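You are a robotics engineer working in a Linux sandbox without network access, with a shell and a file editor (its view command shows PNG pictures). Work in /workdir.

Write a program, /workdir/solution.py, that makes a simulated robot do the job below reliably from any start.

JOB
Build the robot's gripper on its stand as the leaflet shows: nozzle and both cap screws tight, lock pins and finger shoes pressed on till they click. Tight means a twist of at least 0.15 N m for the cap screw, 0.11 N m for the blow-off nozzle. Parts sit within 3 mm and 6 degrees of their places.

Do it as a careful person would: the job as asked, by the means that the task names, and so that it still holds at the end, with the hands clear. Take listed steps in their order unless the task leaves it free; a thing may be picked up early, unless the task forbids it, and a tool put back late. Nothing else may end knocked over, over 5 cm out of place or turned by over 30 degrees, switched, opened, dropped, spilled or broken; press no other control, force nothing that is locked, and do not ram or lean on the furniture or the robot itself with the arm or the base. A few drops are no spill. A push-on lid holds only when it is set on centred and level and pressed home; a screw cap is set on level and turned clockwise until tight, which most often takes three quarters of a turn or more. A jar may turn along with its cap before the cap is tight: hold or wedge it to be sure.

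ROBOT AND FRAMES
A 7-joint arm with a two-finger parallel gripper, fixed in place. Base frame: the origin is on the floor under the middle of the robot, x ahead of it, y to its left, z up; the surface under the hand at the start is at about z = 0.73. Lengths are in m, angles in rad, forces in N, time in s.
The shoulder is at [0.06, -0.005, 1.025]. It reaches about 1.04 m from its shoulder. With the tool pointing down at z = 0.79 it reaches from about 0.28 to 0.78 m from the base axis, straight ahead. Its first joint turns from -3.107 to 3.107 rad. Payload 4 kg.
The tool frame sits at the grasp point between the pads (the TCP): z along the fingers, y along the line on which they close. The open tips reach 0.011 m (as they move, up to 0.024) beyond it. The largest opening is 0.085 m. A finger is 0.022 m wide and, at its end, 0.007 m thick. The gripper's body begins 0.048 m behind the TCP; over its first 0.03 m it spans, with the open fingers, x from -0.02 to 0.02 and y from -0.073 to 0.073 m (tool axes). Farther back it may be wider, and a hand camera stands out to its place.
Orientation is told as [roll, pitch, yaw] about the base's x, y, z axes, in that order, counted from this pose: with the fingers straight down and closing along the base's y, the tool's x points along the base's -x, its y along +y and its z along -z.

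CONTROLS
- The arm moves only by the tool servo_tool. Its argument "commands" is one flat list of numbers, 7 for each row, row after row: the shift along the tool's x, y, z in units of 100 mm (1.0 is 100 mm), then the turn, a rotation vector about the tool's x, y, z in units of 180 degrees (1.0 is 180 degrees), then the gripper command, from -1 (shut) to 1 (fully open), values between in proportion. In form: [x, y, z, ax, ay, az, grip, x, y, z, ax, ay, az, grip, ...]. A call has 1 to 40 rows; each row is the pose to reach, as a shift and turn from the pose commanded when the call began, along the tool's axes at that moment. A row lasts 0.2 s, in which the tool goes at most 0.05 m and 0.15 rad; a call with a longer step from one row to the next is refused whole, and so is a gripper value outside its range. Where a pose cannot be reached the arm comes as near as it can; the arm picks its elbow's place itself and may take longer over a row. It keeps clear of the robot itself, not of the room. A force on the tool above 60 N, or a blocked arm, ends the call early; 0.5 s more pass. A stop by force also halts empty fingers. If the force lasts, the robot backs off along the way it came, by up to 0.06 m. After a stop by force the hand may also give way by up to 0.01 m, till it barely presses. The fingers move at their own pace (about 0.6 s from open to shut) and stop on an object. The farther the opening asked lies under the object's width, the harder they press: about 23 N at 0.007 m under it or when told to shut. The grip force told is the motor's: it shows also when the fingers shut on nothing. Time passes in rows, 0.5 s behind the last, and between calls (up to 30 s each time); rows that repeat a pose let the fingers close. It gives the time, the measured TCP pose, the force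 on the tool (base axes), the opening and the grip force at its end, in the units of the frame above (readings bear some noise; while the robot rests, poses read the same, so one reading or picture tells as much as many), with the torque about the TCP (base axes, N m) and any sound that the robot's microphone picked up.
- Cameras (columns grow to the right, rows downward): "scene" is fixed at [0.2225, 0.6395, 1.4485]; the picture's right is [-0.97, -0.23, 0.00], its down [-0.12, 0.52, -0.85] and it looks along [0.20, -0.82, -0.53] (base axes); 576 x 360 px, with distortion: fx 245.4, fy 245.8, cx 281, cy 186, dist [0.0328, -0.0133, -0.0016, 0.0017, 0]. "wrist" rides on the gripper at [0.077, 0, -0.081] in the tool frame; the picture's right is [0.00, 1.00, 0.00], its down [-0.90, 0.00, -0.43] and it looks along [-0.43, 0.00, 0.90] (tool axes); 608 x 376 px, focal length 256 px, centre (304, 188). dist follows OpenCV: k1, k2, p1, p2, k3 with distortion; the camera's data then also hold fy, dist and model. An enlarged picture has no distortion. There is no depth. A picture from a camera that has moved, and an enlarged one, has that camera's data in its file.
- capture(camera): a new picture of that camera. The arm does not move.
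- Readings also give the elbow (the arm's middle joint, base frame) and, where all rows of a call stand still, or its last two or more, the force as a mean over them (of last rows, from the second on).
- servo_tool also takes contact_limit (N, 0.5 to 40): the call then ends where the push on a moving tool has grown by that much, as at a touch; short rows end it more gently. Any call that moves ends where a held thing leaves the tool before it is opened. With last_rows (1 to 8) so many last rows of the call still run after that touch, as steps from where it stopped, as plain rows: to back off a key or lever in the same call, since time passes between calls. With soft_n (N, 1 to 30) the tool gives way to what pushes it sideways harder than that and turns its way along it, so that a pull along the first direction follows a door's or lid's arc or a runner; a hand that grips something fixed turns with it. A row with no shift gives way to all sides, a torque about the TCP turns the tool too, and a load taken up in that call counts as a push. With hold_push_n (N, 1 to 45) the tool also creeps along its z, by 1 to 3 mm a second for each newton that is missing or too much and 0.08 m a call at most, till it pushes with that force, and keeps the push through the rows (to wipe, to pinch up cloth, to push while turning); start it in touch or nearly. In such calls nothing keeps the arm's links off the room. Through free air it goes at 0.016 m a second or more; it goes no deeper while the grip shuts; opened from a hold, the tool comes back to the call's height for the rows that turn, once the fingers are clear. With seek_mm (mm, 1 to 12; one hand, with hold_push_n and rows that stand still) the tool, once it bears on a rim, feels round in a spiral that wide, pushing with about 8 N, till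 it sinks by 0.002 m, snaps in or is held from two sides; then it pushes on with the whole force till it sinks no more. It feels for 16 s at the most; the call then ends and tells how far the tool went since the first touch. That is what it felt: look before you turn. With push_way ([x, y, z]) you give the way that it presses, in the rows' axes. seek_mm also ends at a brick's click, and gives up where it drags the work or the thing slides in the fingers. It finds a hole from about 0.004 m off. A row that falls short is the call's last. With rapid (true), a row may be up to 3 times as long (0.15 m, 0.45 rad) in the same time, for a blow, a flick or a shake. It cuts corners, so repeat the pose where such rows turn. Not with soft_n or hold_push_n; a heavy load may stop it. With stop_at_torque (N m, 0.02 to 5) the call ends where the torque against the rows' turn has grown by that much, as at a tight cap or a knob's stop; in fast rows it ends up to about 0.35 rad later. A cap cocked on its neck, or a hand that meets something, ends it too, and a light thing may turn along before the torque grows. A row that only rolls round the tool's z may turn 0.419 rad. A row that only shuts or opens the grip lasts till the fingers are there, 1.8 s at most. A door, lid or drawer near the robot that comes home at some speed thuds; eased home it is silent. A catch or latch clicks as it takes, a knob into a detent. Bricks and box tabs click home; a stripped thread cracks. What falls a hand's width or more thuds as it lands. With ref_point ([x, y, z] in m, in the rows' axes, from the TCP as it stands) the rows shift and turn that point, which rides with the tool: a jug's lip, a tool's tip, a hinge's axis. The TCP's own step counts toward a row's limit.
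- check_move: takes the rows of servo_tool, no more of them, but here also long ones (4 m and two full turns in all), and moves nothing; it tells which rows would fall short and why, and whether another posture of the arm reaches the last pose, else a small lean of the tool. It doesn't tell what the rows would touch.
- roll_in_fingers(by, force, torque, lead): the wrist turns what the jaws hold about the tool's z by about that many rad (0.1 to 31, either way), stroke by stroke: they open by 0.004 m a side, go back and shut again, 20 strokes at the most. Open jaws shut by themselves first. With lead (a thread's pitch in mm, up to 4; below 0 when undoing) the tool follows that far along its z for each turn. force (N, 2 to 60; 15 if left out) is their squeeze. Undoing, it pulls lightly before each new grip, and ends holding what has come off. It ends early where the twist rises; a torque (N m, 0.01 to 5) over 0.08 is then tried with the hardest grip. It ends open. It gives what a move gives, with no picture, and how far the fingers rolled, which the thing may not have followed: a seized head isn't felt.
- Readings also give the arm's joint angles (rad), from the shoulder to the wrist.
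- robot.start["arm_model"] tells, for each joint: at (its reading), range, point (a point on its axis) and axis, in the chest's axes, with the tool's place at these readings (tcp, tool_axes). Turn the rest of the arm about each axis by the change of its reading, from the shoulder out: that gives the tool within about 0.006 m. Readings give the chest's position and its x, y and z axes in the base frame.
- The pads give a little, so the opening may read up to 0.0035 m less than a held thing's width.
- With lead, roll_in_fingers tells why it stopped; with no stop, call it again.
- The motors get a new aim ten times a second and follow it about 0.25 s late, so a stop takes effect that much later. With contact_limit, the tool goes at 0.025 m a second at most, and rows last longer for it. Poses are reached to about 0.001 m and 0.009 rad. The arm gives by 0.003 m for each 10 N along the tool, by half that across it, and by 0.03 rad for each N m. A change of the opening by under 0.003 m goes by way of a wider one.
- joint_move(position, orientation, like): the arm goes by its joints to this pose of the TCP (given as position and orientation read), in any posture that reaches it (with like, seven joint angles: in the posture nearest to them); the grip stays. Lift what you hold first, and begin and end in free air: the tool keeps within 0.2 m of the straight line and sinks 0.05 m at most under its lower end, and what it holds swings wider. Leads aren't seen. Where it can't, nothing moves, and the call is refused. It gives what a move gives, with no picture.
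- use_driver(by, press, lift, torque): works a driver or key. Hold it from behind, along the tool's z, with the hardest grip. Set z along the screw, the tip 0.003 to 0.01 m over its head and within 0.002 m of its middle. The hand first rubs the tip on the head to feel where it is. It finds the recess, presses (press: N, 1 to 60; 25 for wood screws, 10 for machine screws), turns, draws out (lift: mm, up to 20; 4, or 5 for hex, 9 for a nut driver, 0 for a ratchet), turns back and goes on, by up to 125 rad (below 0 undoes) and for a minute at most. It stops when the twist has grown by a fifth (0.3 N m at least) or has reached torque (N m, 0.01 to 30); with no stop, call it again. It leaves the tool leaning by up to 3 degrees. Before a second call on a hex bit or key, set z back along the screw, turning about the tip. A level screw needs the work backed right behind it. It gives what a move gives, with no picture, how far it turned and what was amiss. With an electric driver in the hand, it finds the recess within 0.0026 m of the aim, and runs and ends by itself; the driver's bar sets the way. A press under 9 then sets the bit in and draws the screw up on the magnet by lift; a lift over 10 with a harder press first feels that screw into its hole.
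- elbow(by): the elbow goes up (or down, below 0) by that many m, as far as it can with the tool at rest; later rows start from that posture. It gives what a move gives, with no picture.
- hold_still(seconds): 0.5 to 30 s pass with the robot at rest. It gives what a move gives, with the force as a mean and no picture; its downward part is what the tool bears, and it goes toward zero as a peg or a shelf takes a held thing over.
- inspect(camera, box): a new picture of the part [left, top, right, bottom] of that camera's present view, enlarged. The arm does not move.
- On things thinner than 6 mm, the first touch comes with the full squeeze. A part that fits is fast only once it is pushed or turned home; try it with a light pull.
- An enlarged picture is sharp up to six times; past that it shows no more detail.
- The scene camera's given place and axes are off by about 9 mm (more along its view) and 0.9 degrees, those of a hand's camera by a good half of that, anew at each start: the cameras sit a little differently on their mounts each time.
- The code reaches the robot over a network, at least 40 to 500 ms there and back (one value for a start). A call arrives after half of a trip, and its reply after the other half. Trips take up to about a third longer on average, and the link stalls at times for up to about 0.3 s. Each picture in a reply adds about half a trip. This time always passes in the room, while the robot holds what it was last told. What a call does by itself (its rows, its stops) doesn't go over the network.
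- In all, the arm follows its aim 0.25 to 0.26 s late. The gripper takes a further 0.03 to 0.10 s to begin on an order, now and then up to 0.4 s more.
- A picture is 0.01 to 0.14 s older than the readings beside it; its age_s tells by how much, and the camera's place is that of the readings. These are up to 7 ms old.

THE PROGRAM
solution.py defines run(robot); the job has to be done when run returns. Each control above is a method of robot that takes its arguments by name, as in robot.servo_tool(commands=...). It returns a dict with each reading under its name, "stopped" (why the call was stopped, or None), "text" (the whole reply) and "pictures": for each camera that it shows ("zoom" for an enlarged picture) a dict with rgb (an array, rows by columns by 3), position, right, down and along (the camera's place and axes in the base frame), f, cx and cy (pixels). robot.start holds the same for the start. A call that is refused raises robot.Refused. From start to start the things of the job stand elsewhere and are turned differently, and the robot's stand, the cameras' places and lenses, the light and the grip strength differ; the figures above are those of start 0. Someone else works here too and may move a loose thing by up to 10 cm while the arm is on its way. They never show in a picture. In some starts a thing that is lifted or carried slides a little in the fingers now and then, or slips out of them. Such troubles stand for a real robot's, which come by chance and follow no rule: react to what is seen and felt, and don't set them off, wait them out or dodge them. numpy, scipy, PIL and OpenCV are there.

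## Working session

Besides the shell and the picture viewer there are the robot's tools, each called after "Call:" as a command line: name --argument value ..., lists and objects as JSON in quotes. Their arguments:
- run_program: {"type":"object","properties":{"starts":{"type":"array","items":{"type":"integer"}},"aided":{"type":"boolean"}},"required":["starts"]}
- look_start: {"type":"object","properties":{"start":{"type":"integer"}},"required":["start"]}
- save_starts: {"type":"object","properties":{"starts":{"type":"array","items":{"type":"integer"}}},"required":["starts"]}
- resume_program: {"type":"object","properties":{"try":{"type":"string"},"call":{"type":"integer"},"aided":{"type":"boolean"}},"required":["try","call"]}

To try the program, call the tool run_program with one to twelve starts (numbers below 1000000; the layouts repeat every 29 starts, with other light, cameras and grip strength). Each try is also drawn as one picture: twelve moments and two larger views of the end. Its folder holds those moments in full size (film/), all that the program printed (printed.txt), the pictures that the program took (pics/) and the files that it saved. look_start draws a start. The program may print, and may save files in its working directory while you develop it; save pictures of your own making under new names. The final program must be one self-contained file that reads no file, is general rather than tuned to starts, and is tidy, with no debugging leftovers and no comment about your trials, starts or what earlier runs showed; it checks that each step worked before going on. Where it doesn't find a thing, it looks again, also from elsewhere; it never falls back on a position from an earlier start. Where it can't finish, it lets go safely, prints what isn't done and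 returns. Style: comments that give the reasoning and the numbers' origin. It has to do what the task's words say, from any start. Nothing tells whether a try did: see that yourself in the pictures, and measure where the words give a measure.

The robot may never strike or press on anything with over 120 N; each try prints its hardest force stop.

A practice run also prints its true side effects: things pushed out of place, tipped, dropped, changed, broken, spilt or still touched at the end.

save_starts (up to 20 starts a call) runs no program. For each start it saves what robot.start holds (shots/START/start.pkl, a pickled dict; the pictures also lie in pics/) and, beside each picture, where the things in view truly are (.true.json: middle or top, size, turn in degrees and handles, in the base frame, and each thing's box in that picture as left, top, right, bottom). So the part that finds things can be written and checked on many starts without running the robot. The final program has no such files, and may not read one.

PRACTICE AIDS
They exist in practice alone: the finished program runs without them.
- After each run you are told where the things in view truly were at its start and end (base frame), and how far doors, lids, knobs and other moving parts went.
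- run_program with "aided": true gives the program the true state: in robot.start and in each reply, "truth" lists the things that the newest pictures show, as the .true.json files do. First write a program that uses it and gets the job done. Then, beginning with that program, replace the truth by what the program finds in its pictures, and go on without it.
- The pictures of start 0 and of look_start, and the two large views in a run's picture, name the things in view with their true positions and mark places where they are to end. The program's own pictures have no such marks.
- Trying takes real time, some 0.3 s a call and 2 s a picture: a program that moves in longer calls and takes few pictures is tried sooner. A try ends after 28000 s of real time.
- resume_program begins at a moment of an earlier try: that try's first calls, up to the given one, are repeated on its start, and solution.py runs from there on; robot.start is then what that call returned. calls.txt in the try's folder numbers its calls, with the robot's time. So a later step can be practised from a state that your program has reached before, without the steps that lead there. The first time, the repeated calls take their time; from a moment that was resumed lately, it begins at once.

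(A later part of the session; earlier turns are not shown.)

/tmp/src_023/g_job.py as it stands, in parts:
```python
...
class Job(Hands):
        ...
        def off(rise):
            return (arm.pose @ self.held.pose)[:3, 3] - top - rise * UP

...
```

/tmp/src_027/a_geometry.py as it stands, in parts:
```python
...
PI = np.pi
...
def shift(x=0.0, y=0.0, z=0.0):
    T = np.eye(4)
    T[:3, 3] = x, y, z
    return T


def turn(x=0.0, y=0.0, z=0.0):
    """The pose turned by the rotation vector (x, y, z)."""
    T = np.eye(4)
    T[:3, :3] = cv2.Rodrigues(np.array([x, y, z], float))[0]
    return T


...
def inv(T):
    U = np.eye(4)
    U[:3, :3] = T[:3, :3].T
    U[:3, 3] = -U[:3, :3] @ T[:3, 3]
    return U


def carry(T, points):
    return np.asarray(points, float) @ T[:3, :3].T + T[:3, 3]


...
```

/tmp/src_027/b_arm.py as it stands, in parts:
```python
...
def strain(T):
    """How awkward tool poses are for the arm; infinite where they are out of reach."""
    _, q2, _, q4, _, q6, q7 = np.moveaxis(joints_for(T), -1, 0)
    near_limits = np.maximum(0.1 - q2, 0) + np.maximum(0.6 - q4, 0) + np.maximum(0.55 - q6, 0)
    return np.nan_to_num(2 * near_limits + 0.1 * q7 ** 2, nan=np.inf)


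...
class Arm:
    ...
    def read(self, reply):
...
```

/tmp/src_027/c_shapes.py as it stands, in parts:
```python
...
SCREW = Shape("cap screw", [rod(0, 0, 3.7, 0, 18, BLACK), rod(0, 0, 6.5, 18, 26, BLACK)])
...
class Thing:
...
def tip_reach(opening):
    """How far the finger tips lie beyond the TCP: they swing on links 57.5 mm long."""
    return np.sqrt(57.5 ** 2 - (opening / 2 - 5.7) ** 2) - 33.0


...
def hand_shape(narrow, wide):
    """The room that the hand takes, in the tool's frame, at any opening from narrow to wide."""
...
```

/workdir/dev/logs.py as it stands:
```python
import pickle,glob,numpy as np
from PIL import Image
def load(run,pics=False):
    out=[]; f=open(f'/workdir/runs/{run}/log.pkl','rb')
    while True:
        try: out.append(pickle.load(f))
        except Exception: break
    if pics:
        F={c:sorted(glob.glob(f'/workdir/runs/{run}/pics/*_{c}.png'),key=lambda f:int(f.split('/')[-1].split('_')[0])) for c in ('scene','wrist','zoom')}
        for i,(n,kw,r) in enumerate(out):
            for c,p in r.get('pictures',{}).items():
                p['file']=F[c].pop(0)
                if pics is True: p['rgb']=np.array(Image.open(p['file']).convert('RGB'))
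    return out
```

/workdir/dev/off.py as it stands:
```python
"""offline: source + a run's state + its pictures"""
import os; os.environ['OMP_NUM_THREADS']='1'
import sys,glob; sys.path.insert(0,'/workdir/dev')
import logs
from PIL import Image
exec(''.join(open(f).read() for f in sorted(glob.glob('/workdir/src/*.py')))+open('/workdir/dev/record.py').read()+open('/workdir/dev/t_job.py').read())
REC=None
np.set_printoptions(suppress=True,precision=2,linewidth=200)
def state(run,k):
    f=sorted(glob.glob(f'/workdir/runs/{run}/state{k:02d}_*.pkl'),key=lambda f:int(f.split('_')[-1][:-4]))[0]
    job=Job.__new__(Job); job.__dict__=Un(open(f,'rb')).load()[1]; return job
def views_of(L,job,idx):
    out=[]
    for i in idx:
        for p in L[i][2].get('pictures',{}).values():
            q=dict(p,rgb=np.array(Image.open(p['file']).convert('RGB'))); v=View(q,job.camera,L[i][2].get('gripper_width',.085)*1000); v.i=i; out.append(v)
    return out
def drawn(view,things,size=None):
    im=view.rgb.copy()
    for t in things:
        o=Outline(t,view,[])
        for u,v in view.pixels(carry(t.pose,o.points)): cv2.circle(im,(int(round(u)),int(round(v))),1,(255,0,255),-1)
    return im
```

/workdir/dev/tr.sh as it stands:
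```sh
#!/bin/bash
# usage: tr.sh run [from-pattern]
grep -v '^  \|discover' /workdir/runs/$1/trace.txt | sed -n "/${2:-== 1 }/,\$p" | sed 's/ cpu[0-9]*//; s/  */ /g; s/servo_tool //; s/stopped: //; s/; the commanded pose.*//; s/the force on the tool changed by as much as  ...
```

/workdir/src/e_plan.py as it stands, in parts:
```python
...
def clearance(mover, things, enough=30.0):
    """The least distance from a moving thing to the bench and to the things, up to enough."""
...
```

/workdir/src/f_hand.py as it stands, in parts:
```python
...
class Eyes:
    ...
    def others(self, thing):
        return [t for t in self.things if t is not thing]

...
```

```bash
cd /workdir; f(){ bash dev/tr.sh $1 "== $2 " 140 | sed "/== $3 /q" | awk '!/measure/ || !(c++%2)'; echo; }; f 027_start56 13 15; f 027_start37 17 18;
```

```text
[591 1387s] == 13 mounting the right sensor
[597 1399s] measure jaw sensor [-277. -134. 8.] b0.63 err [-0.1 -0.4 0. ] tilt 90/93
[597 1399s] plan 45/45 w14 o26/26 c1.0/1.1 at[ 7. -4.]>0/0 w14 o26/26 c0.0/0.0 at[ 4. -7.]
[607 1422s] pick True width 14.2
[608 1424s] . {} | row 7: the held thing left the tool
[608 1424s] !! TROUBLE <run_path>.Trouble: the jaw sensor has left the fingers
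[624 1451s] measure jaw sensor [-267. -209. 9.] b0.76 err [ 0.1 -1.2 1.5] tilt 96/92
[628 1457s] measure jaw sensor [-267. -209. 8.] b0.64 err [ 0.2 -1.1 -0. ] tilt 90/92
[628 1457s] == 13 mounting the right sensor
[632 1464s] measure gripper body [ 0. -11. 80.] b0.79 err [ 1.2 -0.8 -0.8] dyaw -0.1 tilt 0/0
[632 1464s] sits gripper body True
[638 1475s] measure jaw sensor [-268. -210. 9.] b0.72 err [-0.1 -1. 0.6] tilt 96/92
[638 1475s] plan 44/52 w14 o26/26 c0.9/1.3 at[ 7. -2.]>0/0 w14 o26/26 c0.0/0.0 at[ 4. -7.]
[646 1492s] pick True width 14.2
[650 1504s] hold [0. 0. 0.] 0.0deg err [ 0.4 -0.2 0.4] tilt 0/3
[653 1509s] lowered [ 0.3 1.1 -2.9] F [ 0.6 -0.2 -0.1]
[661 1525s] measure jaw sensor [-218. -10. 36.] b0.89 err [ 0.4 -0.6 2.5] tilt 0/0
[661 1525s] plan 0/0 w14 o26/26 c0.0/0.0 at[ 4. -7.]
[668 1538s] pick True width 13.4
[670 1542s] hold [0. 0. 0.] 0.0deg err [-0.2 -0.7 1.6] tilt 0/1
[673 1549s] . cl7 | row 16: touch
[673 1549s] lowered [-0.2 -0.1 2.1] F [-0.1 -0.6 0.7]
[679 1557s] sits jaw sensor True
[679 1557s] == 14 mounting the left finger
[683 1563s] measure finger [438. 26. 28.] b0.84 err [ 0.2 -0.6 0.1] dyaw -0.4 tilt 0/0
[683 1563s] plan 0/0 w24 o36/36 c0.5/0.2 at[ 0. -8.]
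[690 1576s] pick True width 23.9
[692 1582s] hold [0. 0. 0.] 0.0deg err [0.2 0.5 6.4] dyaw -0.2 tilt 0/7
[695 1586s] . cl7 | row 5: touch
[696 1588s] press 5 None z 112.2 F [-1.5 -0.4 2.9]
[697 1593s] . seek | went: [0.0004, 0.0004, -0.0066] | row 2: it sank and bears again, or is held from two sides
[697 1593s] press 10 None z 106.1 F [-1.1 0.7 0.7]
[697 1593s] !! TROUBLE <run_path>.Trouble: the finger stays 6 mm above its place
[700 1603s] hold [-0. -0. 6.4] 0.0deg err [ 1.1 -0.3 -0.8] dyaw 0.2 tilt 0/5
[703 1607s] . cl7 | row 6: touch
[703 1607s] lowered [0.4 0.5 0.5] F [-0.2 0.3 0.3]
[705 1611s] == 14 mounting the left finger
[709 1617s] measure gripper body [ 0. -11. 80.] b0.79 err [ 1. -0.7 -0.9] dyaw -0.2 tilt 0/0
[709 1617s] sits gripper body True
[713 1625s] measure finger [ 379. -231. 28.] b0.82 err [ 0.9 -0.3 0. ] dyaw -0.5 tilt 0/0
[713 1625s] plan 0/0 w24 o36/36 c0.0/0.2 at[ 0. -8.]
[721 1638s] pick True width 24.0
[723 1645s] hold [0. 0. 3.7] 0.0deg err [ 0.2 -0.4 -1.9] dyaw -0.2 tilt 0/3
[727 1652s] lowered [ 0.4 1.2 -0.7] F [ 0.2 -0.3 3.8]
[733 1661s] sits finger True
[733 1661s] == 15 mounting the right finger

[771 1928s] == 17 mounting the right pin
[775 1938s] measure lock pin [-108. 115. 8.] b0.71 err [ 1. -0.8 0. ] tilt 90/90
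[775 1938s] plan 0/0 w16 o28/28 c0.5/0.1 at[ 7. -4.]>45/45 w16 o28/28 c0.7/1.0 at[ 7. -2.]>0/0 w16 o28/28 c0.0/0.4 at[-4. -5.]
[782 1954s] pick True width 15.8
[784 1961s] hold [0. 0. 0.] 0.0deg err [1.7 0.1 1.2] tilt 90/88
[788 1968s] . cl7 | row 6: touch
[788 1968s] lowered [0.5 0.2 1. ] F [-0.6 0. 0.7]
[796 1982s] measure lock pin [ 380. -230. 8.] b0.76 err [ 1.3 -0.5 -0.3] tilt 90/90
[796 1982s] plan 45/45 w16 o28/28 c0.7/1.0 at[ 7. -2.]>0/0 w16 o28/28 c0.0/0.4 at[-4. -5.]
[803 1999s] pick True width 15.9
[806 2013s] hold [0. 0. 0.] 0.0deg err [ 0.9 -1.1 0.2] tilt 0/0
[809 2019s] lowered [ 0.3 0.2 -2.8] F [-0.2 -0.9 -0.7]
[819 2039s] measure lock pin [-306. -10. 27.] b0.96 err [ 2. -0.5 1.4] tilt 0/0
[819 2039s] plan 0/0 w16 o28/28 c0.1/0.4 at[-4. -5.]
[828 2060s] pick True width 15.9
[832 2071s] hold [0. 0. 0.] 0.0deg err [ 1.6 -0.2 0.7] tilt 0/0
[836 2080s] . cl7 | row 17: touch
[837 2083s] press 10 None z 98.6 F [-4.2 -0.4 9.5]
[837 2083s] lowered [-0. -0.1 4.6] F [-4.2 -0.4 9.5]
[838 2086s] . {'hold_push_n': 22} | heard: snap 
[838 2086s] press 22 None z 88.6 F [-7.4 -0.1 20.7]
[840 2090s] == 18 mounting the left shoe
```

```bash
cd /workdir; cat > dev/q6.py <<'EOF'
exec(open('/workdir/dev/off.py').read())
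run='027_start54'; job=state(run,1)
part=min((t for t in job.loose if t.shape is SCREW),key=lambda t:np.linalg.norm(carry(inv(job.stand.pose),t.middle)[:2]-(-59,-6)))
part.pose=pickle.load(open('/tmp/pocket.pkl','rb')); o=job.others(part); S=job.stand.pose
if __name__=='__main__':
  for opening in (20,24,30,60,85):
    for z in (13,16):
     for x in (-52,):
      row=[]
      for y in (-35,-20,0,20,35):
        T=S@shift(x,y,z)@turn(z=-PI/2)@turn(y=PI)@shift(0,-opening/2-5,-tip_reach(opening))
        h=Thing(hand_shape(opening,opening),T)
        row.append(min((round(clearance(h,[t],5),1),t.shape.name[:7]) for t in o))
      print(opening,z,x,[(float(a),b) for a,b in row],strain(T))
EOF
python3 dev/q6.py
```

```text
20 13 -52 [(3.0, 'stand'), (-0.8, 'stand'), (-2.0, 'stand'), (-0.8, 'stand'), (3.0, 'stand')] 0.0034937127059794927
20 16 -52 [(3.7, 'stand'), (-0.8, 'stand'), (-2.0, 'stand'), (-0.8, 'stand'), (3.7, 'stand')] 0.003493712705979493
24 13 -52 [(3.0, 'stand'), (-0.8, 'stand'), (-2.0, 'stand'), (-0.8, 'stand'), (2.7, 'jaw sen')] 0.0036170645357485663
24 16 -52 [(3.7, 'stand'), (-0.8, 'stand'), (-2.0, 'stand'), (-0.8, 'stand'), (2.7, 'jaw sen')] 0.0036170645357485663
30 13 -52 [(3.0, 'stand'), (-0.8, 'stand'), (-2.3, 'jaw sen'), (-5.4, 'jaw sen'), (-0.5, 'jaw sen')] 0.0038058029512502444
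30 16 -52 [(3.7, 'stand'), (-0.8, 'stand'), (-2.3, 'jaw sen'), (-5.4, 'jaw sen'), (-0.5, 'jaw sen')] 0.0038058029512502475
60 13 -52 [(3.0, 'stand'), (-0.8, 'stand'), (-2.0, 'stand'), (-0.8, 'stand'), (3.0, 'stand')] 0.004815079127485222
60 16 -52 [(3.7, 'stand'), (-0.8, 'stand'), (-2.0, 'stand'), (-0.8, 'stand'), (3.7, 'stand')] 0.004815079127485223
85 13 -52 [(-2.9, 'tray'), (-2.9, 'tray'), (-2.9, 'tray'), (-6.0, 'nozzle'), (-9.7, 'nozzle')] 0.00573718829420863
85 16 -52 [(-2.9, 'tray'), (-2.9, 'tray'), (-2.9, 'tray'), (-5.6, 'nozzle'), (-9.6, 'nozzle')] 0.005737188294208629
```

```bash
cd /workdir; wc -l src/*; cat dev/o.py; cat dev/q5.py; cat dev/q6.py
```

```text
     9 src/0_head.py
    62 src/a_geometry.py
   168 src/b_arm.py
   253 src/c_shapes.py
   456 src/d_vision.py
   339 src/e_plan.py
   478 src/f_hand.py
   305 src/g_job.py
  2070 total
OPT.update()
exec(open('/workdir/dev/off.py').read())
run='027_start54'; L=logs.load(run,'names'); job=state(run,1)
part=min((t for t in job.loose if t.shape is SCREW),key=lambda t:np.linalg.norm(carry(inv(job.stand.pose),t.middle)[:2]-(-59,-6)))
print(carry(inv(job.stand.pose),part.middle),part.belief)
V=views_of(L,job,[71,73]); job.close_views=lambda t,c=0:V
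print(job.examine(part),part.belief,carry(inv(job.stand.pose),part.middle),(inv(job.stand.pose)@part.pose)[:3,2:].T)
o=job.others(part)
print([(t.shape.name,carry(inv(job.stand.pose),t.middle).round()) for t in o if np.linalg.norm((t.middle-part.middle)[:2])<130])

for k in range(1):
    t0=time.time(); s=pinch(part,o,job.random); print(s and (s.grips.width,s.openings,(inv(job.stand.pose)@s.choice(0)[1])[:3].round(2)),time.time()-t0)
pickle.dump(part.pose,open('/tmp/pocket.pkl','wb'))
S=inv(job.stand.pose)
for k in range(4):
    t0=time.time(); s=sweep(part,o,job.random)
    if s:
        f=lambda T:carry(S@T,(0,s[2]/2+5,tip_reach(s[2]))).round(1)
        print('finger',f(s[0]),f(s[1]),'open',s[2],'closing dir',(S@s[0])[:3,1].round(2),'z',(S@s[0])[:3,2].round(2),'room',min(clearance(Thing(hand_shape(s[2],s[2]),T),o) for T in straight(s[0],s[1],2)),time.time()-t0)
    else: print(None,time.time()-t0)
exec(open('/workdir/dev/off.py').read())
run='027_start54'; job=state(run,1)
part=min((t for t in job.loose if t.shape is SCREW),key=lambda t:np.linalg.norm(carry(inv(job.stand.pose),t.middle)[:2]-(-59,-6)))
part.pose=pickle.load(open('/tmp/pocket.pkl','rb')); o=job.others(part); S=job.stand.pose
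if __name__=='__main__':
  for opening in (20,24,30,60,85):
    for z in (13,16):
     for x in (-52,):
      row=[]
      for y in (-35,-20,0,20,35):
        T=S@shift(x,y,z)@turn(z=-PI/2)@turn(y=PI)@shift(0,-opening/2-5,-tip_reach(opening))
        h=Thing(hand_shape(opening,opening),T)
        row.append(min((round(clearance(h,[t],5),1),t.shape.name[:7]) for t in o))
      print(opening,z,x,[(float(a),b) for a,b in row],strain(T))
```

```bash
cd /workdir; cat src/0_head.py src/a_geometry.py src/b_arm.py
```

```text
"""Builds the gripper on its stand as the leaflet shows."""
import functools
import itertools

import cv2
import numpy as np
from scipy.sparse.csgraph import dijkstra
from scipy.spatial.transform import Rotation

# ---------------------------------------------------------------- geometry
# All lengths are in mm and all poses are 4 x 4 matrices; only Arm and View speak in metres.

PI = np.pi
UP = np.array([0.0, 0.0, 1.0])


def unit(v):
    return v / np.maximum(np.linalg.norm(v, axis=-1, keepdims=True), 1e-9)


def shift(x=0.0, y=0.0, z=0.0):
    T = np.eye(4)
    T[:3, 3] = x, y, z
    return T


def turn(x=0.0, y=0.0, z=0.0):
    """The pose turned by the rotation vector (x, y, z)."""
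    T = np.eye(4)
    T[:3, :3] = cv2.Rodrigues(np.array([x, y, z], float))[0]
    return T


def frame(x, z, origin):
    """The pose with this z axis and with its x axis as near to x as can be."""
    T = shift(*origin)
    T[:3, 2] = unit(np.asarray(z, float))
    T[:3, 1] = unit(np.cross(T[:3, 2], x))
    T[:3, 0] = np.cross(T[:3, 1], T[:3, 2])
    return T


def inv(T):
    U = np.eye(4)
    U[:3, :3] = T[:3, :3].T
    U[:3, 3] = -U[:3, :3] @ T[:3, 3]
    return U


def carry(T, points):
    return np.asarray(points, float) @ T[:3, :3].T + T[:3, 3]


def rotation_vector(T):
    return Rotation.from_matrix(T[:3, :3]).as_rotvec()


def angle_between(a, b):
    return float(np.arccos(np.clip(unit(a) @ unit(b), -1, 1)))


def gap(A, B):
    """Distance and angle from one pose to another."""
    D = inv(A) @ B
    return float(np.linalg.norm(D[:3, 3])), float(np.arccos(np.clip((np.trace(D[:3, :3]) - 1) / 2, -1, 1)))


def heading(T):
    return np.arctan2(T[1, 0], T[0, 0])


# ---------------------------------------------------------------- the arm

SHOULDER = np.array([60.0, 0.0, 1025.0])
UPPER_ARM, FOREARM, WRIST_TO_TCP = 421.0, 314.0, 310.0      # between the axes of arm_model
FINGERS_DOWN = np.diag([-1.0, 1.0, -1.0])                   # the tool at orientation [0, 0, 0]
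WIDEST = 85.0
BENCH = 730.0
GIVE = 0.3                                                  # the arm yields so many mm for each N along the tool


class Trouble(Exception):
    """A step did not work; the text says what was seen or felt."""


def joints_for(T, most_roll=2.75):
    """Joint angles for tool poses with the elbow straight up; NaN where there are none.

    The limits are narrower than the joints' own, so that the arm is never stretched,
    never has a straight wrist and has room left for corrections.
    """
    w = T[..., :3, 3] - WRIST_TO_TCP * T[..., :3, 2] - SHOULDER
    outward = (w[..., :2] * unit(T[..., :2, 3] - SHOULDER[:2])).sum(-1)
    q1 = np.arctan2(w[..., 1], w[..., 0])
    q4 = np.arccos(np.clip(((w * w).sum(-1) - UPPER_ARM ** 2 - FOREARM ** 2) / (2 * UPPER_ARM * FOREARM), -1, 1))
    q2 = (np.arctan2(np.hypot(w[..., 0], w[..., 1]), w[..., 2])
          - np.arctan2(FOREARM * np.sin(q4), UPPER_ARM + FOREARM * np.cos(q4)))
    c1, s1, c, s = np.cos(q1), np.sin(q1), np.cos(q2 + q4), np.sin(q2 + q4)
    forearm = np.moveaxis(np.array([[c * c1, c * s1, -s], [-s1, c1, 0 * s], [s * c1, s * s1, c]]), (0, 1), (-2, -1))
    M = forearm @ T[..., :3, :3]
    q5, q6 = -np.arctan2(M[..., 1, 2], M[..., 0, 2]), np.arccos(np.clip(M[..., 2, 2], -1, 1))
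    q7 = np.arctan2(M[..., 2, 1], M[..., 2, 0])
    within = (outward > 240) & (0.3 < q4) & (q4 < 2.35) & (abs(q5) < 2) & (0.25 < q6) & (q6 < 1.9) & (abs(q7) < most_roll)
    return np.where(within[..., None], np.stack([q1, q2, 0 * q1, q4, q5, q6, q7], -1), np.nan)


def strain(T):
    """How awkward tool poses are for the arm; infinite where they are out of reach."""
    _, q2, _, q4, _, q6, q7 = np.moveaxis(joints_for(T), -1, 0)
    near_limits = np.maximum(0.1 - q2, 0) + np.maximum(0.6 - q4, 0) + np.maximum(0.55 - q6, 0)
    return np.nan_to_num(2 * near_limits + 0.1 * q7 ** 2, nan=np.inf)


def pose_for(q):
    T = shift(*SHOULDER) @ turn(z=q[0]) @ turn(y=q[1]) @ shift(z=UPPER_ARM) @ turn(y=q[3])
    T = T @ shift(z=FOREARM) @ turn(z=-q[4]) @ turn(y=q[5]) @ turn(z=PI - q[6])
    return T @ shift(z=WRIST_TO_TCP)


def straight(A, B, step=45.0):
    """Poses on the straight line from A (left out) to B, each within a row's limits."""
    D = inv(A) @ B
    v = rotation_vector(D)
    n = max(1, int(np.ceil(max(np.linalg.norm(D[:3, 3]) / step, np.linalg.norm(v) / 0.14))))
    return [A @ shift(*D[:3, 3] * k / n) @ turn(*v * k / n) for k in range(1, n + 1)]


def swing(A, B, roll=0.0):
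    """Poses from A (left out) to B with all joints turning evenly, so none meets a limit.

    roll is the last joint's reading at A; a twist may have left it beyond half a turn.
    """
    a, b = joints_for(A, np.inf), joints_for(B)
    if np.isnan(a + b).any():
        return straight(A, B)
    a[6] += 2 * PI * round((roll - a[6]) / (2 * PI))
    distance, angle = gap(A, B)
    n = max(0, int(distance / 48) - 1, int(angle / 0.145) - 1)
    while True:
        share = np.cumsum([0.5] + [1.0] * n + [0.6, 0.25, 0.05])     # an abrupt stop makes the arm sway
        poses = [pose_for(a + (b - a) * s / share[-1]) for s in share]
        steps = np.array([gap(P, Q) for P, Q in zip([A] + poses, poses)])
        excess = (steps / (48.0, 0.145)).max()
        if excess <= 1:
            return poses
        n = max(n + 1, int(n * excess))


def nearest_on(poses, T):
    """The pose nearest to T on the straight lines through these poses; a rad counts as 100 mm."""
    points = np.array([np.r_[(inv(T) @ P)[:3, 3], 100 * rotation_vector(inv(T) @ P)] for P in poses])
    starts, lines = points[:-1], np.diff(points, axis=0)
    points = starts + lines * np.clip(-(starts * lines).sum(1) / ((lines ** 2).sum(1) + 1e-9), 0, 1)[:, None]
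    point = points[np.linalg.norm(points, axis=1).argmin()]
    return T @ shift(*point[:3]) @ turn(*point[3:] / 100)


class Arm:
    """The robot's controls in mm and poses. `pose` is measured, `aim` is commanded.

    Each pose is missed by half a mm or so in a way of its own, so the aim is reckoned from the rows where it can be.
    """

    def __init__(self, robot):
        self.robot, self.bias, self.clicks = robot, np.zeros(3), 0
        self.read(robot.start)
        self.aim = self.pose
        self.opening = WIDEST

    def read(self, reply):
        self.pose = shift(*np.array(reply["position"]) * 1000 + self.bias)
        self.pose[:3, :3] = Rotation.from_euler("xyz", reply["orientation"]).as_matrix() @ FINGERS_DOWN
        self.joints = np.array(reply["joint angles"])
        self.width = reply["gripper_width"] * 1000
        self.force = np.array(reply["contact_force"])
        self.stopped = reply["stopped"] or ""
        self.clicks += any(line.startswith("heard") and ("snap" in line or "click" in line)
                           for line in reply["text"].splitlines())

    def rebase(self, offset):
        """Shifts the frame in which the poses are told."""
        self.bias, self.pose, self.aim = self.bias + offset, shift(*offset) @ self.pose, shift(*offset) @ self.aim

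    def control(self, name, **arguments):
        """Runs a control that moves the tool in a way of its own."""
        self.read(getattr(self.robot, name)(**arguments))
        self.aim = self.pose

    def follow(self, poses, opening=None, **options):
        """Goes through the poses; tells whether it came to the last one without a stop."""
        self.opening = self.opening if opening is None else float(np.clip(opening, 0, WIDEST))
        grip = 2 * self.opening / WIDEST - 1
        for first in range(0, len(poses), 40):
            chunk, back = poses[first:first + 40], inv(self.aim)
            rows = [[*(back @ T)[:3, 3] / 100, *rotation_vector(back @ T) / PI, grip] for T in chunk]
            self.read(self.robot.servo_tool(commands=[float(x) for x in np.ravel(rows)], **options))
            distance, angle = gap(self.pose, chunk[-1])
            if self.stopped or distance > 4 or angle > 0.04:
                self.aim = nearest_on([self.aim, *chunk], self.pose) if "row's line" in self.stopped else self.pose
                return False
            self.aim = chunk[-1]
        return True

    def move(self, T, opening=None, step=45.0, rest=0, **options):
        return self.follow(straight(self.aim, T, step) + [T] * rest, opening, **options)

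    def settle(self, T, **options):
        """Goes to T and corrects what the readings show to be off by more than usual."""
        for _ in range(3):
            if not self.move(T, rest=2, **options) and self.stopped:
                return False
            distance, angle = gap(self.pose, T)
            if distance < 1.0 and angle < 0.009:
                return True
            self.aim = self.pose
        return distance < 2.5 and angle < 0.02

    def press(self, way, force, poses, **options):
        """Pushes this way with a force, through these poses or for so many rows."""
        poses = [self.aim] * poses if isinstance(poses, int) else poses
        self.follow(poses, hold_push_n=force, push_way=(way @ self.aim[:3, :3]).tolist(), **options)
        if not self.stopped:
            self.aim = shift(*way * (((self.pose - poses[-1])[:3, 3] - GIVE * self.force) @ way)) @ poses[-1]

    def raise_elbow(self, allowed):
        """The elbow drifts sideways over time, and reach is planned with it up. Tells whether it had to move."""
        drifted = abs(self.joints[2] * np.sin(self.joints[1])) > allowed
        if drifted:
            self.control("elbow", by=0.1)
        return drifted

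    def unfold(self, T):
        """Goes to T by the joints, into the posture that joints_for describes."""
        angles = Rotation.from_matrix(T[:3, :3] @ FINGERS_DOWN).as_euler("xyz")
        self.control("joint_move", position=((T[:3, 3] - self.bias) / 1000).tolist(),
                     orientation=angles.tolist(), like=joints_for(T).tolist())
        self.aim = T
```

```bash
cd /workdir; cat src/e_plan.py
```

```text
# ---------------------------------------------------------------- planning

HOVER = 45.0        # the empty hand comes to a grip straight along its fingers from this far
KEY_DEPTH = 30.0    # so far the key goes into its holder
LEANS = np.radians([0] + [s * a for a in (8, 15, 22, 30, 38, 45, 52, 58, 65, 72, 90, 118, 152) for s in (1, -1)])
# Per part: the middle of the faces to grip, how far the tips go past it, how far the pads may
# sit to one side, and the part's width along its y and, if it can be gripped so, along its x.
HOLDS = {PLATE: ((15.5, 0, 8.5), 5.5, 28, [54]), BODY: ((0, 0, 33), 5.5, 14, [44]),
         FINGER: ((-13, 0, 34), 8, 7, [24, 12]), SHOE: ((0, 0, 11), 6, 7, [24, 16]),
         KEY: ((0, 0, 114), 18, 7, [18, 72]), DOWEL: ((0, 0, 21), 7, 7, [10]), SCREW: ((0, 0, 22), 7, 7, [13]),
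         NOZZLE: ((0, 0, 54), 9, 7, [20]), SENSOR: ((0, 0, 34), 7, 7, [14]), PIN: ((0, 0, 28), 5, 7, [16])}


def clearance(mover, things, enough=30.0):
    """The least distance from a moving thing to the bench and to the things, up to enough."""
    least = min(enough, carry(mover.pose, mover.shape.corners)[:, 2].min() - BENCH)
    rough = mover.distance(np.reshape([t.middle for t in things], (-1, 3))) - [t.shape.radius for t in things]
    for index in np.argsort(rough):
        for a, b, points in ((mover, things[index], things[index].shape.skin), (things[index], mover, mover.shape.corners)):
            if rough[index] < least and least > 0:
                least = a.shape.nearest(carry(inv(a.pose) @ b.pose, points), least)
    return least


class Grips:
    """Ways to hold a shape round a centre: the tool's poses in the shape's frame, the widths and the costs."""

    def __init__(self, centre, poses, width, cost):
        self.centre, self.poses, self.width, self.cost = (np.array(x) for x in (centre, poses, width, cost))
        self.straight, self.steep = self.poses[:, 2, 2] < -0.999, self.poses[:, 2, 2] < -0.85       # up to 30 degrees
        self.centred = self.straight & (abs(self.poses[:, :2, 3] - self.centre[:2]).max(1) < 0.1)
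        self.corners = np.array([carry(pose, hand_shape(width, width + 6).corners)
                                 for pose, width in zip(self.poses, self.width)], np.float32)


@functools.lru_cache(None)
def usual_grips(shape):
    centre, depth, play, widths = HOLDS[shape]
    ways = [(0, widths[0])] if shape.spins else [(k * PI / 2 + half, width) for k, width in enumerate(widths)
                                                 for half in (0, PI)]
    return Grips(centre, *zip(*[
        (shift(*centre) @ turn(z=yaw) @ turn(y=lean + PI) @ shift(aside * play, 0, depth + deeper - tip_reach(width)),
         width, 0.3 * (lean != 0) + 0.5 * abs(aside) + 0.2 * abs(deeper) + 0.2 * (width != widths[0]))
        for yaw, width in ways for lean in LEANS for aside in (0, 0.55, -0.55, 1, -1)
        for deeper in (0, -1.5, -3, -5, -8, -11, -14, 3) if depth + deeper >= 2]))


def room_to_grip(tool, width, opening, things):
    """The least room, up to 4 mm, that the hand has as it comes to a grip and shuts."""
    room = 4.0
    for back in (0, 14, 30, HOVER):
        if room > 0:
            room = clearance(Thing(hand_shape(width, opening), tool @ shift(z=-back)), things, room)
    return room


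class Station:
    """A pose at which a part can rest, with the cost of each way to hold it there.

    depth is how far the part slides in to get there. The costs leave out the things round about
    till confirm has looked at them.
    """

    def __init__(self, shape, pose, depth, things, allowed=True, spins=None, grips=None):
        self.shape, self.pose, self.depth, self.things, self.grips = shape, pose, depth, things, grips or usual_grips(shape)
        spins = spins or (24 if shape.spins else 2 if shape is SHOE else 1)         # turns that change nothing
        self.poses = np.array([pose @ turn(z=2 * PI * k / spins) for k in range(spins)])
        self.way = pose[:3, 2] if pose[2, 2] > 0.6 else UP                          # the way out
        tools = self.poses[:, None] @ self.grips.poses
        lowest = np.array([(self.grips.corners @ P[2, :3].astype(np.float32)).min(1) + P[2, 3] for P in self.poses])
        tilt, roll = np.arccos(np.clip(-tools[..., 2, 2], -1, 1)), abs(tools[..., 2, 1])
        self.cost = (strain(tools) + strain(tools @ shift(z=-HOVER)) + strain(shift(*self.way * (depth + 20)) @ tools)) / 3
        self.cost += tilt ** 2 + 4 * roll
        self.cost[(lowest < BENCH + 0.5) | (tilt > 1.3) | (roll > 0.3) | np.logical_not(allowed)] = np.inf
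        self.openings, self.unsettled = {}, np.ones(self.cost.shape, bool)

    def choice(self, grip):
        """The part's and the tool's pose, and the opening to come and go with."""
        spin = self.cost[:, grip].argmin()
        return self.poses[spin], self.poses[spin] @ self.grips.poses[grip], self.openings.get((spin, grip))

    def confirm(self, grip):
        """Settles the cost of a grip among the things; tells whether it was settled before."""
        width, settled = self.grips.width[grip], True
        while np.isfinite(self.cost[:, grip].min()) and self.choice(grip)[2] is None:
            settled, spin, (pose, tool, _) = False, self.cost[:, grip].argmin(), self.choice(grip)
            prices = [(np.inf, width)]
            proven = len(self.grips.cost) == 1
            if proven or clearance(Thing(hand_shape(width + 1, width + 12), tool), [Thing(self.shape, pose)]) > 0.2:
                # Wide open fingers forgive a poor aim, narrow ones fit into tight places.
                for opening, price in ((width + 12, 0.0), (width + 6, 0.4)):
                    if min(prices)[0] > 0.4:
                        room = room_to_grip(tool, width, opening, self.things)
                        prices.append((price + 0.3 * (4 - room) if room >= 0.5 else np.inf, opening))
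            price, self.openings[spin, grip] = min(prices)
            self.cost[spin, grip] += price
            self.unsettled[spin, grip] = False
            if len(self.openings) > 2500:           # so many blocked grips leave little hope for the others
                self.cost[self.unsettled] = np.inf
        return settled

    def suits(self, grip):
        self.confirm(grip)
        return bool(np.isfinite(self.cost[:, grip].min()))


def route(stations, goals=1):
    """The cheapest chain of (station, grip, next station) from the first station to one of the last goals, or None."""
    while goals:
        best = np.array([station.cost.min(0) for station in stations], np.float32)
        pairs = best[:, None] + (best + stations[0].grips.cost.astype(np.float32))
        length, before = dijkstra(pairs.min(2) + 4.0, indices=0, return_predecessors=True)     # 4 for each new grip
        hops, b = [], len(stations) - goals + length[-goals:].argmin()
        if not np.isfinite(length[b]):
            break
        while b:
            hops.insert(0, (stations[before[b]], pairs[before[b], b].argmin(), stations[b]))
            b = before[b]
        if all([station.confirm(grip) for a, grip, b in hops for station in (a, b)]):
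            return hops
    return None


def best_grip(station):
    """The cheapest grip at a station."""
    hops = route([station, station])
    if not hops:
        raise Trouble(f"the fingers do not get to the {station.shape.name}")
    return hops[0][1]


def free_spots(shape, stand, things):
    """The two roomiest and handiest places on the bench before the stand."""
    spots = carry(stand.pose, np.mgrid[-300:381:40, -230:-100:40, 0:1].reshape(3, -1).T)
    room = np.min([t.distance(spots + 10 * UP) for t in things], axis=0) - np.hypot(*(shape.high.max(0) - shape.middle)[:2])
    price = np.maximum(90 - room, 0) + abs(np.linalg.norm((spots - SHOULDER)[:, :2], axis=1) - 500) / 4
    spots = [spots[k] for k in np.argsort(price) if room[k] > 15]
    return spots[:1] + [spot for spot in spots if np.linalg.norm(spot - spots[0]) > 150][:1]


def on_the_bench(shape, rest, spots, things, **options):
    """Stations at these spots for a shape that rests like this, turned all ways."""
    rest = at_rest(shape, rest @ shift(*-shape.middle))
    return [Station(shape, shift(*spot) @ turn(z=yaw) @ rest, 0, things, **options)
            for spot in spots for yaw in np.arange(0, 2 * PI, PI / 4)]


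def parking(shape, site, things, **options):
    """Stations at which to set a part down for a while: the key's holder, the tray's holes for thin parts, else the bench."""
    if shape is KEY:
        stations = [Station(KEY, site.key_home @ turn(z=k * PI / 4), KEY_DEPTH, things, **options) for k in range(8)]
        for station in stations[1:]:
            station.cost += 1           # it should end as it stood at first
        return stations
    if shape.name not in TRAY_HOLES:
        return on_the_bench(shape, np.eye(4), free_spots(shape, site.stand, things), things, **options)
    # A part that is 6 mm in its hole slides down the rest by itself.
    tops = [site.tray.pose @ shift(x, y, 28) for x, y in TRAY_HOLES[shape.name][0]]
    return [Station(shape, top @ shift(z=-6), 6, things, **options) for top in tops
            if clearance(Thing(shape, top), [t for t in things if t is not site.tray]) > 3]


def resting(part, things):
    """The station at which a part rests now; its depth is how far the part must rise to come free."""
    way = part.pose[:3, 2] if part.pose[2, 2] > 0.6 else UP
    depth = next((d for d in range(0, 46, 3)
                  if clearance(Thing(part.shape, shift(*way * (d + 2)) @ part.pose), things, 1) >= 1), 45)
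    return Station(part.shape, part.pose, depth, things)


def plan(start, goal, site):
    """The hops from start to goal, by way of parking places if need be. With no goal, any of these will do."""
    hops = route([start, goal]) if goal else None
    if not hops:
        upright = parking(start.shape, site, start.things)
        goals = [goal] if goal else upright
        hops = route([start, *upright * bool(goal), *goals], len(goals))
    if not hops:
        spots = free_spots(start.shape, site.stand, start.things)[:1]
        lying = [station for rest in SIGNS[start.shape][3] if abs(rest[2, 2]) < 0.3
                 for station in on_the_bench(start.shape, rest, spots, start.things)]
        hops = route([start, *lying, *upright * bool(goal), *goals], len(goals))
    return hops


def cheapest(judge, centre, spread, random):
    """Draws numbers at random and varies the best; gives the cheapest result that has some margin, or None.

    judge(numbers, a cost to beat) gives the cost and the result, whose first item is its margin in mm.
    """
    results = []
    draws = centre + np.array(spread) * random.uniform(-1, 1, (2000, len(spread)))
    for cost, numbers in sorted(((judge(n, 20)[0], n) for n in draws), key=lambda draw: draw[0])[:8]:
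        for share in np.geomspace(0.2, 0.01, 160):
            trial = numbers + share * np.array(spread) * random.normal(size=len(spread)) * (random.random(len(spread)) < 0.5)
            cost, numbers = min((cost, numbers), (judge(trial, cost)[0], trial), key=lambda draw: draw[0])
        results.append(judge(numbers, np.inf))
    results = sorted((result for result in results if result[1] and result[1][0] > 0.3), key=lambda result: result[0])
    return results[0][1][1:] if results else None


def pinch(part, things, random):
    """For a part that no usual grip gets at: a station with any grip that lifts it, or None.

    The grip may use a pad's corner alone, or come askew, for the shutting fingers turn a loose part square.
    """
    shape = part.shape
    skin = shape.surface(max(0.7, shape.radius / 40))

    def under_pads(tips, border):
        local = carry(inv(tips), skin)
        inside = np.minimum(11 - abs(local[:, 0]), -local[:, 2])
        return local[inside > -border], inside[inside > -border]

    def judge(numbers, to_beat):
        yaw, lean, roll, x, z, play = numbers
        tips = inv(part.pose) @ shift(*part.middle) @ turn(z=yaw) @ turn(y=PI + lean) @ turn(x=roll) @ shift(x, 0, z)
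        across = tips[:3, 1]
        normal = unit(across * ((1, 1, 0) if shape.spins and abs(across[2]) < 0.7 else abs(across) == abs(across).max()))
        askew, points = angle_between(across, normal), under_pads(tips, 1)[0]
        if askew > 0.65 or abs(roll) > 0.3 or not len(points):
            return np.inf, None
        low, high = points.min(0), points.max(0)
        centre, opening = carry(tips, (low + high) / 2), round(high[1] - low[1] + 2 * play)
        tips = tips @ shift(y=(low[1] + high[1]) / 2)
        square = shift(*centre) @ turn(*unit(np.cross(across, normal)) * askew) @ shift(*-centre) @ tips
        points, inside = under_pads(square, 0)
        if not len(points) or max(opening, np.ptp(points[:, 1])) > WIDEST:
            return np.inf, None
        y = points[:, 1]
        width, ends = round(np.ptp(y)), (y > y.max() - 0.1, y < y.min() + 0.1)
        grip = square @ shift(0, (y.max() + y.min()) / 2, -tip_reach(width))
        tool = part.pose @ tips @ shift(z=-tip_reach(width))
        # Each margin guards against an aim that is off by a millimetre or so.
        margins = [min(inside[end].max() for end in ends) - 2.5, play - 1]
        lever = np.linalg.norm((carry(part.pose, centre) - part.middle)[:2])
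        by_its_ends = shape.spins and abs(across[2]) > 0.7          # a rod is apt to spring out of such a grip
        cost = (strain(np.array([tool, tool @ shift(z=-HOVER), shift(z=HOVER) @ tool])).mean() + 0.3 * lean ** 2
                + 2 * askew + 2 * by_its_ends + lever / 40 + 3 * np.exp(-np.array(margins)).sum())
        if cost >= to_beat or clearance(Thing(hand_shape(opening, opening), tool), [part]) < 1:
            return np.inf, None
        margins.append(room_to_grip(tool, width, opening, things))
        return cost + 3 * np.exp(-margins[-1]), (min(margins), tool, grip, centre, width, opening)

    found = cheapest(judge, (0, 0, 0, 0, 0, 3.5), (PI, 1.2, 0.3, 11 + shape.radius / 3, shape.radius / 2 + 6, 2.5), random)
    if not found:
        return None
    tool, grip, centre, width, opening = found
    station = Station(shape, tool @ inv(grip), resting(part, things).depth, things, spins=1,
                      grips=Grips(centre, [grip], [width], [0.0]))
    station.cost[:], station.openings, station.way = 0.0, {(0, 0): opening}, UP
    return station


def rescue(part, things, goal, site):
    """The hop that takes a part from a tight or far place to a free one, resting as it does now; or None."""
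    start, spots = pinch(part, things, site.random), free_spots(part.shape, site.stand, things)
    for pose in (part.pose, start.pose) if start else ():
        ends = on_the_bench(part.shape, shift(*-pose[:3, 3]) @ pose, spots, things, spins=1, grips=start.grips)
        ends = sorted((end for end in ends if end.suits(0)), key=lambda end: end.cost.min())
        if ends:
            handy = (end for end in ends if plan(Station(part.shape, end.pose, 0, things), goal, site))
            return [(start, 0, next(handy, ends[0]))]
    return None


def sweep(part, things, random):
    """A level stroke of one finger that pushes a part towards free space: the tool's two poses and the opening, or None."""
    floor = part.skin()[:, 2].min()

    def judge(numbers, to_beat):
        yaw, lean, course, aside, length, opening = numbers
        way, opening = turn(z=course)[:3, 0], round(float(np.clip(opening, 0, WIDEST)))
        point = np.r_[(part.middle + aside * np.cross(UP, way))[:2], floor + 3 + 11 * abs(np.sin(lean))]
        tool = shift(*point) @ turn(z=yaw) @ turn(y=PI + lean) @ shift(0, -opening / 2 - 5, -tip_reach(opening))
        poses = [shift(*way * s) @ tool for s in np.linspace(-part.shape.radius - 14, length, 8)]
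        beside = Thing(part.shape, shift(*way * (length + 12) + 2 * UP) @ part.pose).middle
        # What the part lies on does not hem it in, so the room is measured a little above it.
        hemmed = max(0, 25 - min(t.distance(beside[None] + 20 * UP)[0] for t in things))
        cost = strain(np.array([poses[0], poses[-1]])).mean() + lean ** 2 + (aside / 4) ** 2 + hemmed / 5 + length / 100
        if cost >= to_beat or length < 5:
            return np.inf, None
        room = room_to_grip(poses[0], opening, opening, [part, *things])
        for T in poses[1:]:
            room = clearance(Thing(hand_shape(opening, opening), T), things, room) if room > -3 else room
        return cost + 3 * np.exp(-room / 2) - min(room, 0), (room, poses[0], poses[-1], opening)

    return cheapest(judge, (0, 0, 0, 0, 25, 45), (PI, 0.6, PI, 6, 20, 40), random)


def path(A, B, roll, opening, held, things):
    """Poses that take the tool from A to B clear of the things, or None. held has its pose in the tool's frame."""
    movers = [Thing(hand_shape(round(opening), round(opening)), np.eye(4)), *([held] if held else [])]

    def room(T, enough):
        return min(clearance(Thing(m.shape, T @ m.pose), things, enough) for m in movers)

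    def raised(T, height):
        lowest = min(carry(T @ m.pose, m.shape.corners)[:, 2].min() for m in movers)
        outward = unit((T[:3, 3] - SHOULDER) * (1, 1, 0))
        tries = (shift(*UP * max(BENCH + height - lowest, 0) + outward * k * s) @ T for k in range(0, 200, 15) for s in (-1, 1))
        return next((U for U in tries if np.isfinite(joints_for(U, np.inf)).all()), T)

    best, chosen = -np.inf, None
    ends = [(T, min(room(T, 20), 20)) for T in (A, B)]
    # A part that has not been seen yet is 85 mm tall at the most, so only short ways stay lower.
    for height in (0, 95, 140, 190, 240, 300)[gap(A, B)[0] > 70:]:
        up, over = raised(A, height), raised(B, height)
        over = over if np.isfinite(strain(over)) else B
        poses = (straight(A, up, 35) + [up]) * (gap(A, up)[0] > 1) + swing(up, over, roll)
        poses += swing(over, B) if gap(over, B)[0] > 1 else []
        worst = np.inf
        for T in [T for P, Q in zip([A] + poses, poses) for T in straight(P, Q, 18)]:
            # The arm cuts corners, so 20 mm are wanted, less only near ends that have less.
            wanted = min(20, *(have + 0.15 * gap(end, T)[0] - 2 for end, have in ends))
            worst = min(worst, room(T, wanted + 1) - wanted, room(T, 1.0) * 100)
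            if worst < best:
                break
        if worst > best:
            best, chosen = worst, poses
        if best >= 0:
            break
    return chosen if best > -10 else None


def view_poses(point, distance, lean, up):
    """Tool poses from which the camera sees the point above the fingers, the nearest to the wish first.

    lean is how far the line of sight goes sideways for each mm down; up is the way that the picture's top points.
    """
    outward = unit((point - SHOULDER) * (1, 1, 0))
    changes = itertools.product(np.arange(-0.5, 1.2, 0.1), np.arange(-0.9, 0.91, 0.3), (1, 0.85, 0.7, 1.3))
    for tilt, roll, share in sorted(changes, key=lambda c: abs(c[0]) + 0.5 * abs(c[1]) + 1.5 * abs(1 - c[2])):
        along = unit(np.tan(tilt) * outward + lean - UP)
        camera = frame(np.cross(along, up), along, point - along * max(distance * share, min(distance, 200)))
        T = camera @ turn(z=roll) @ turn(x=-0.15) @ inv(Camera.MOUNT)
        if strain(T) < 0.6:
            yield T
```

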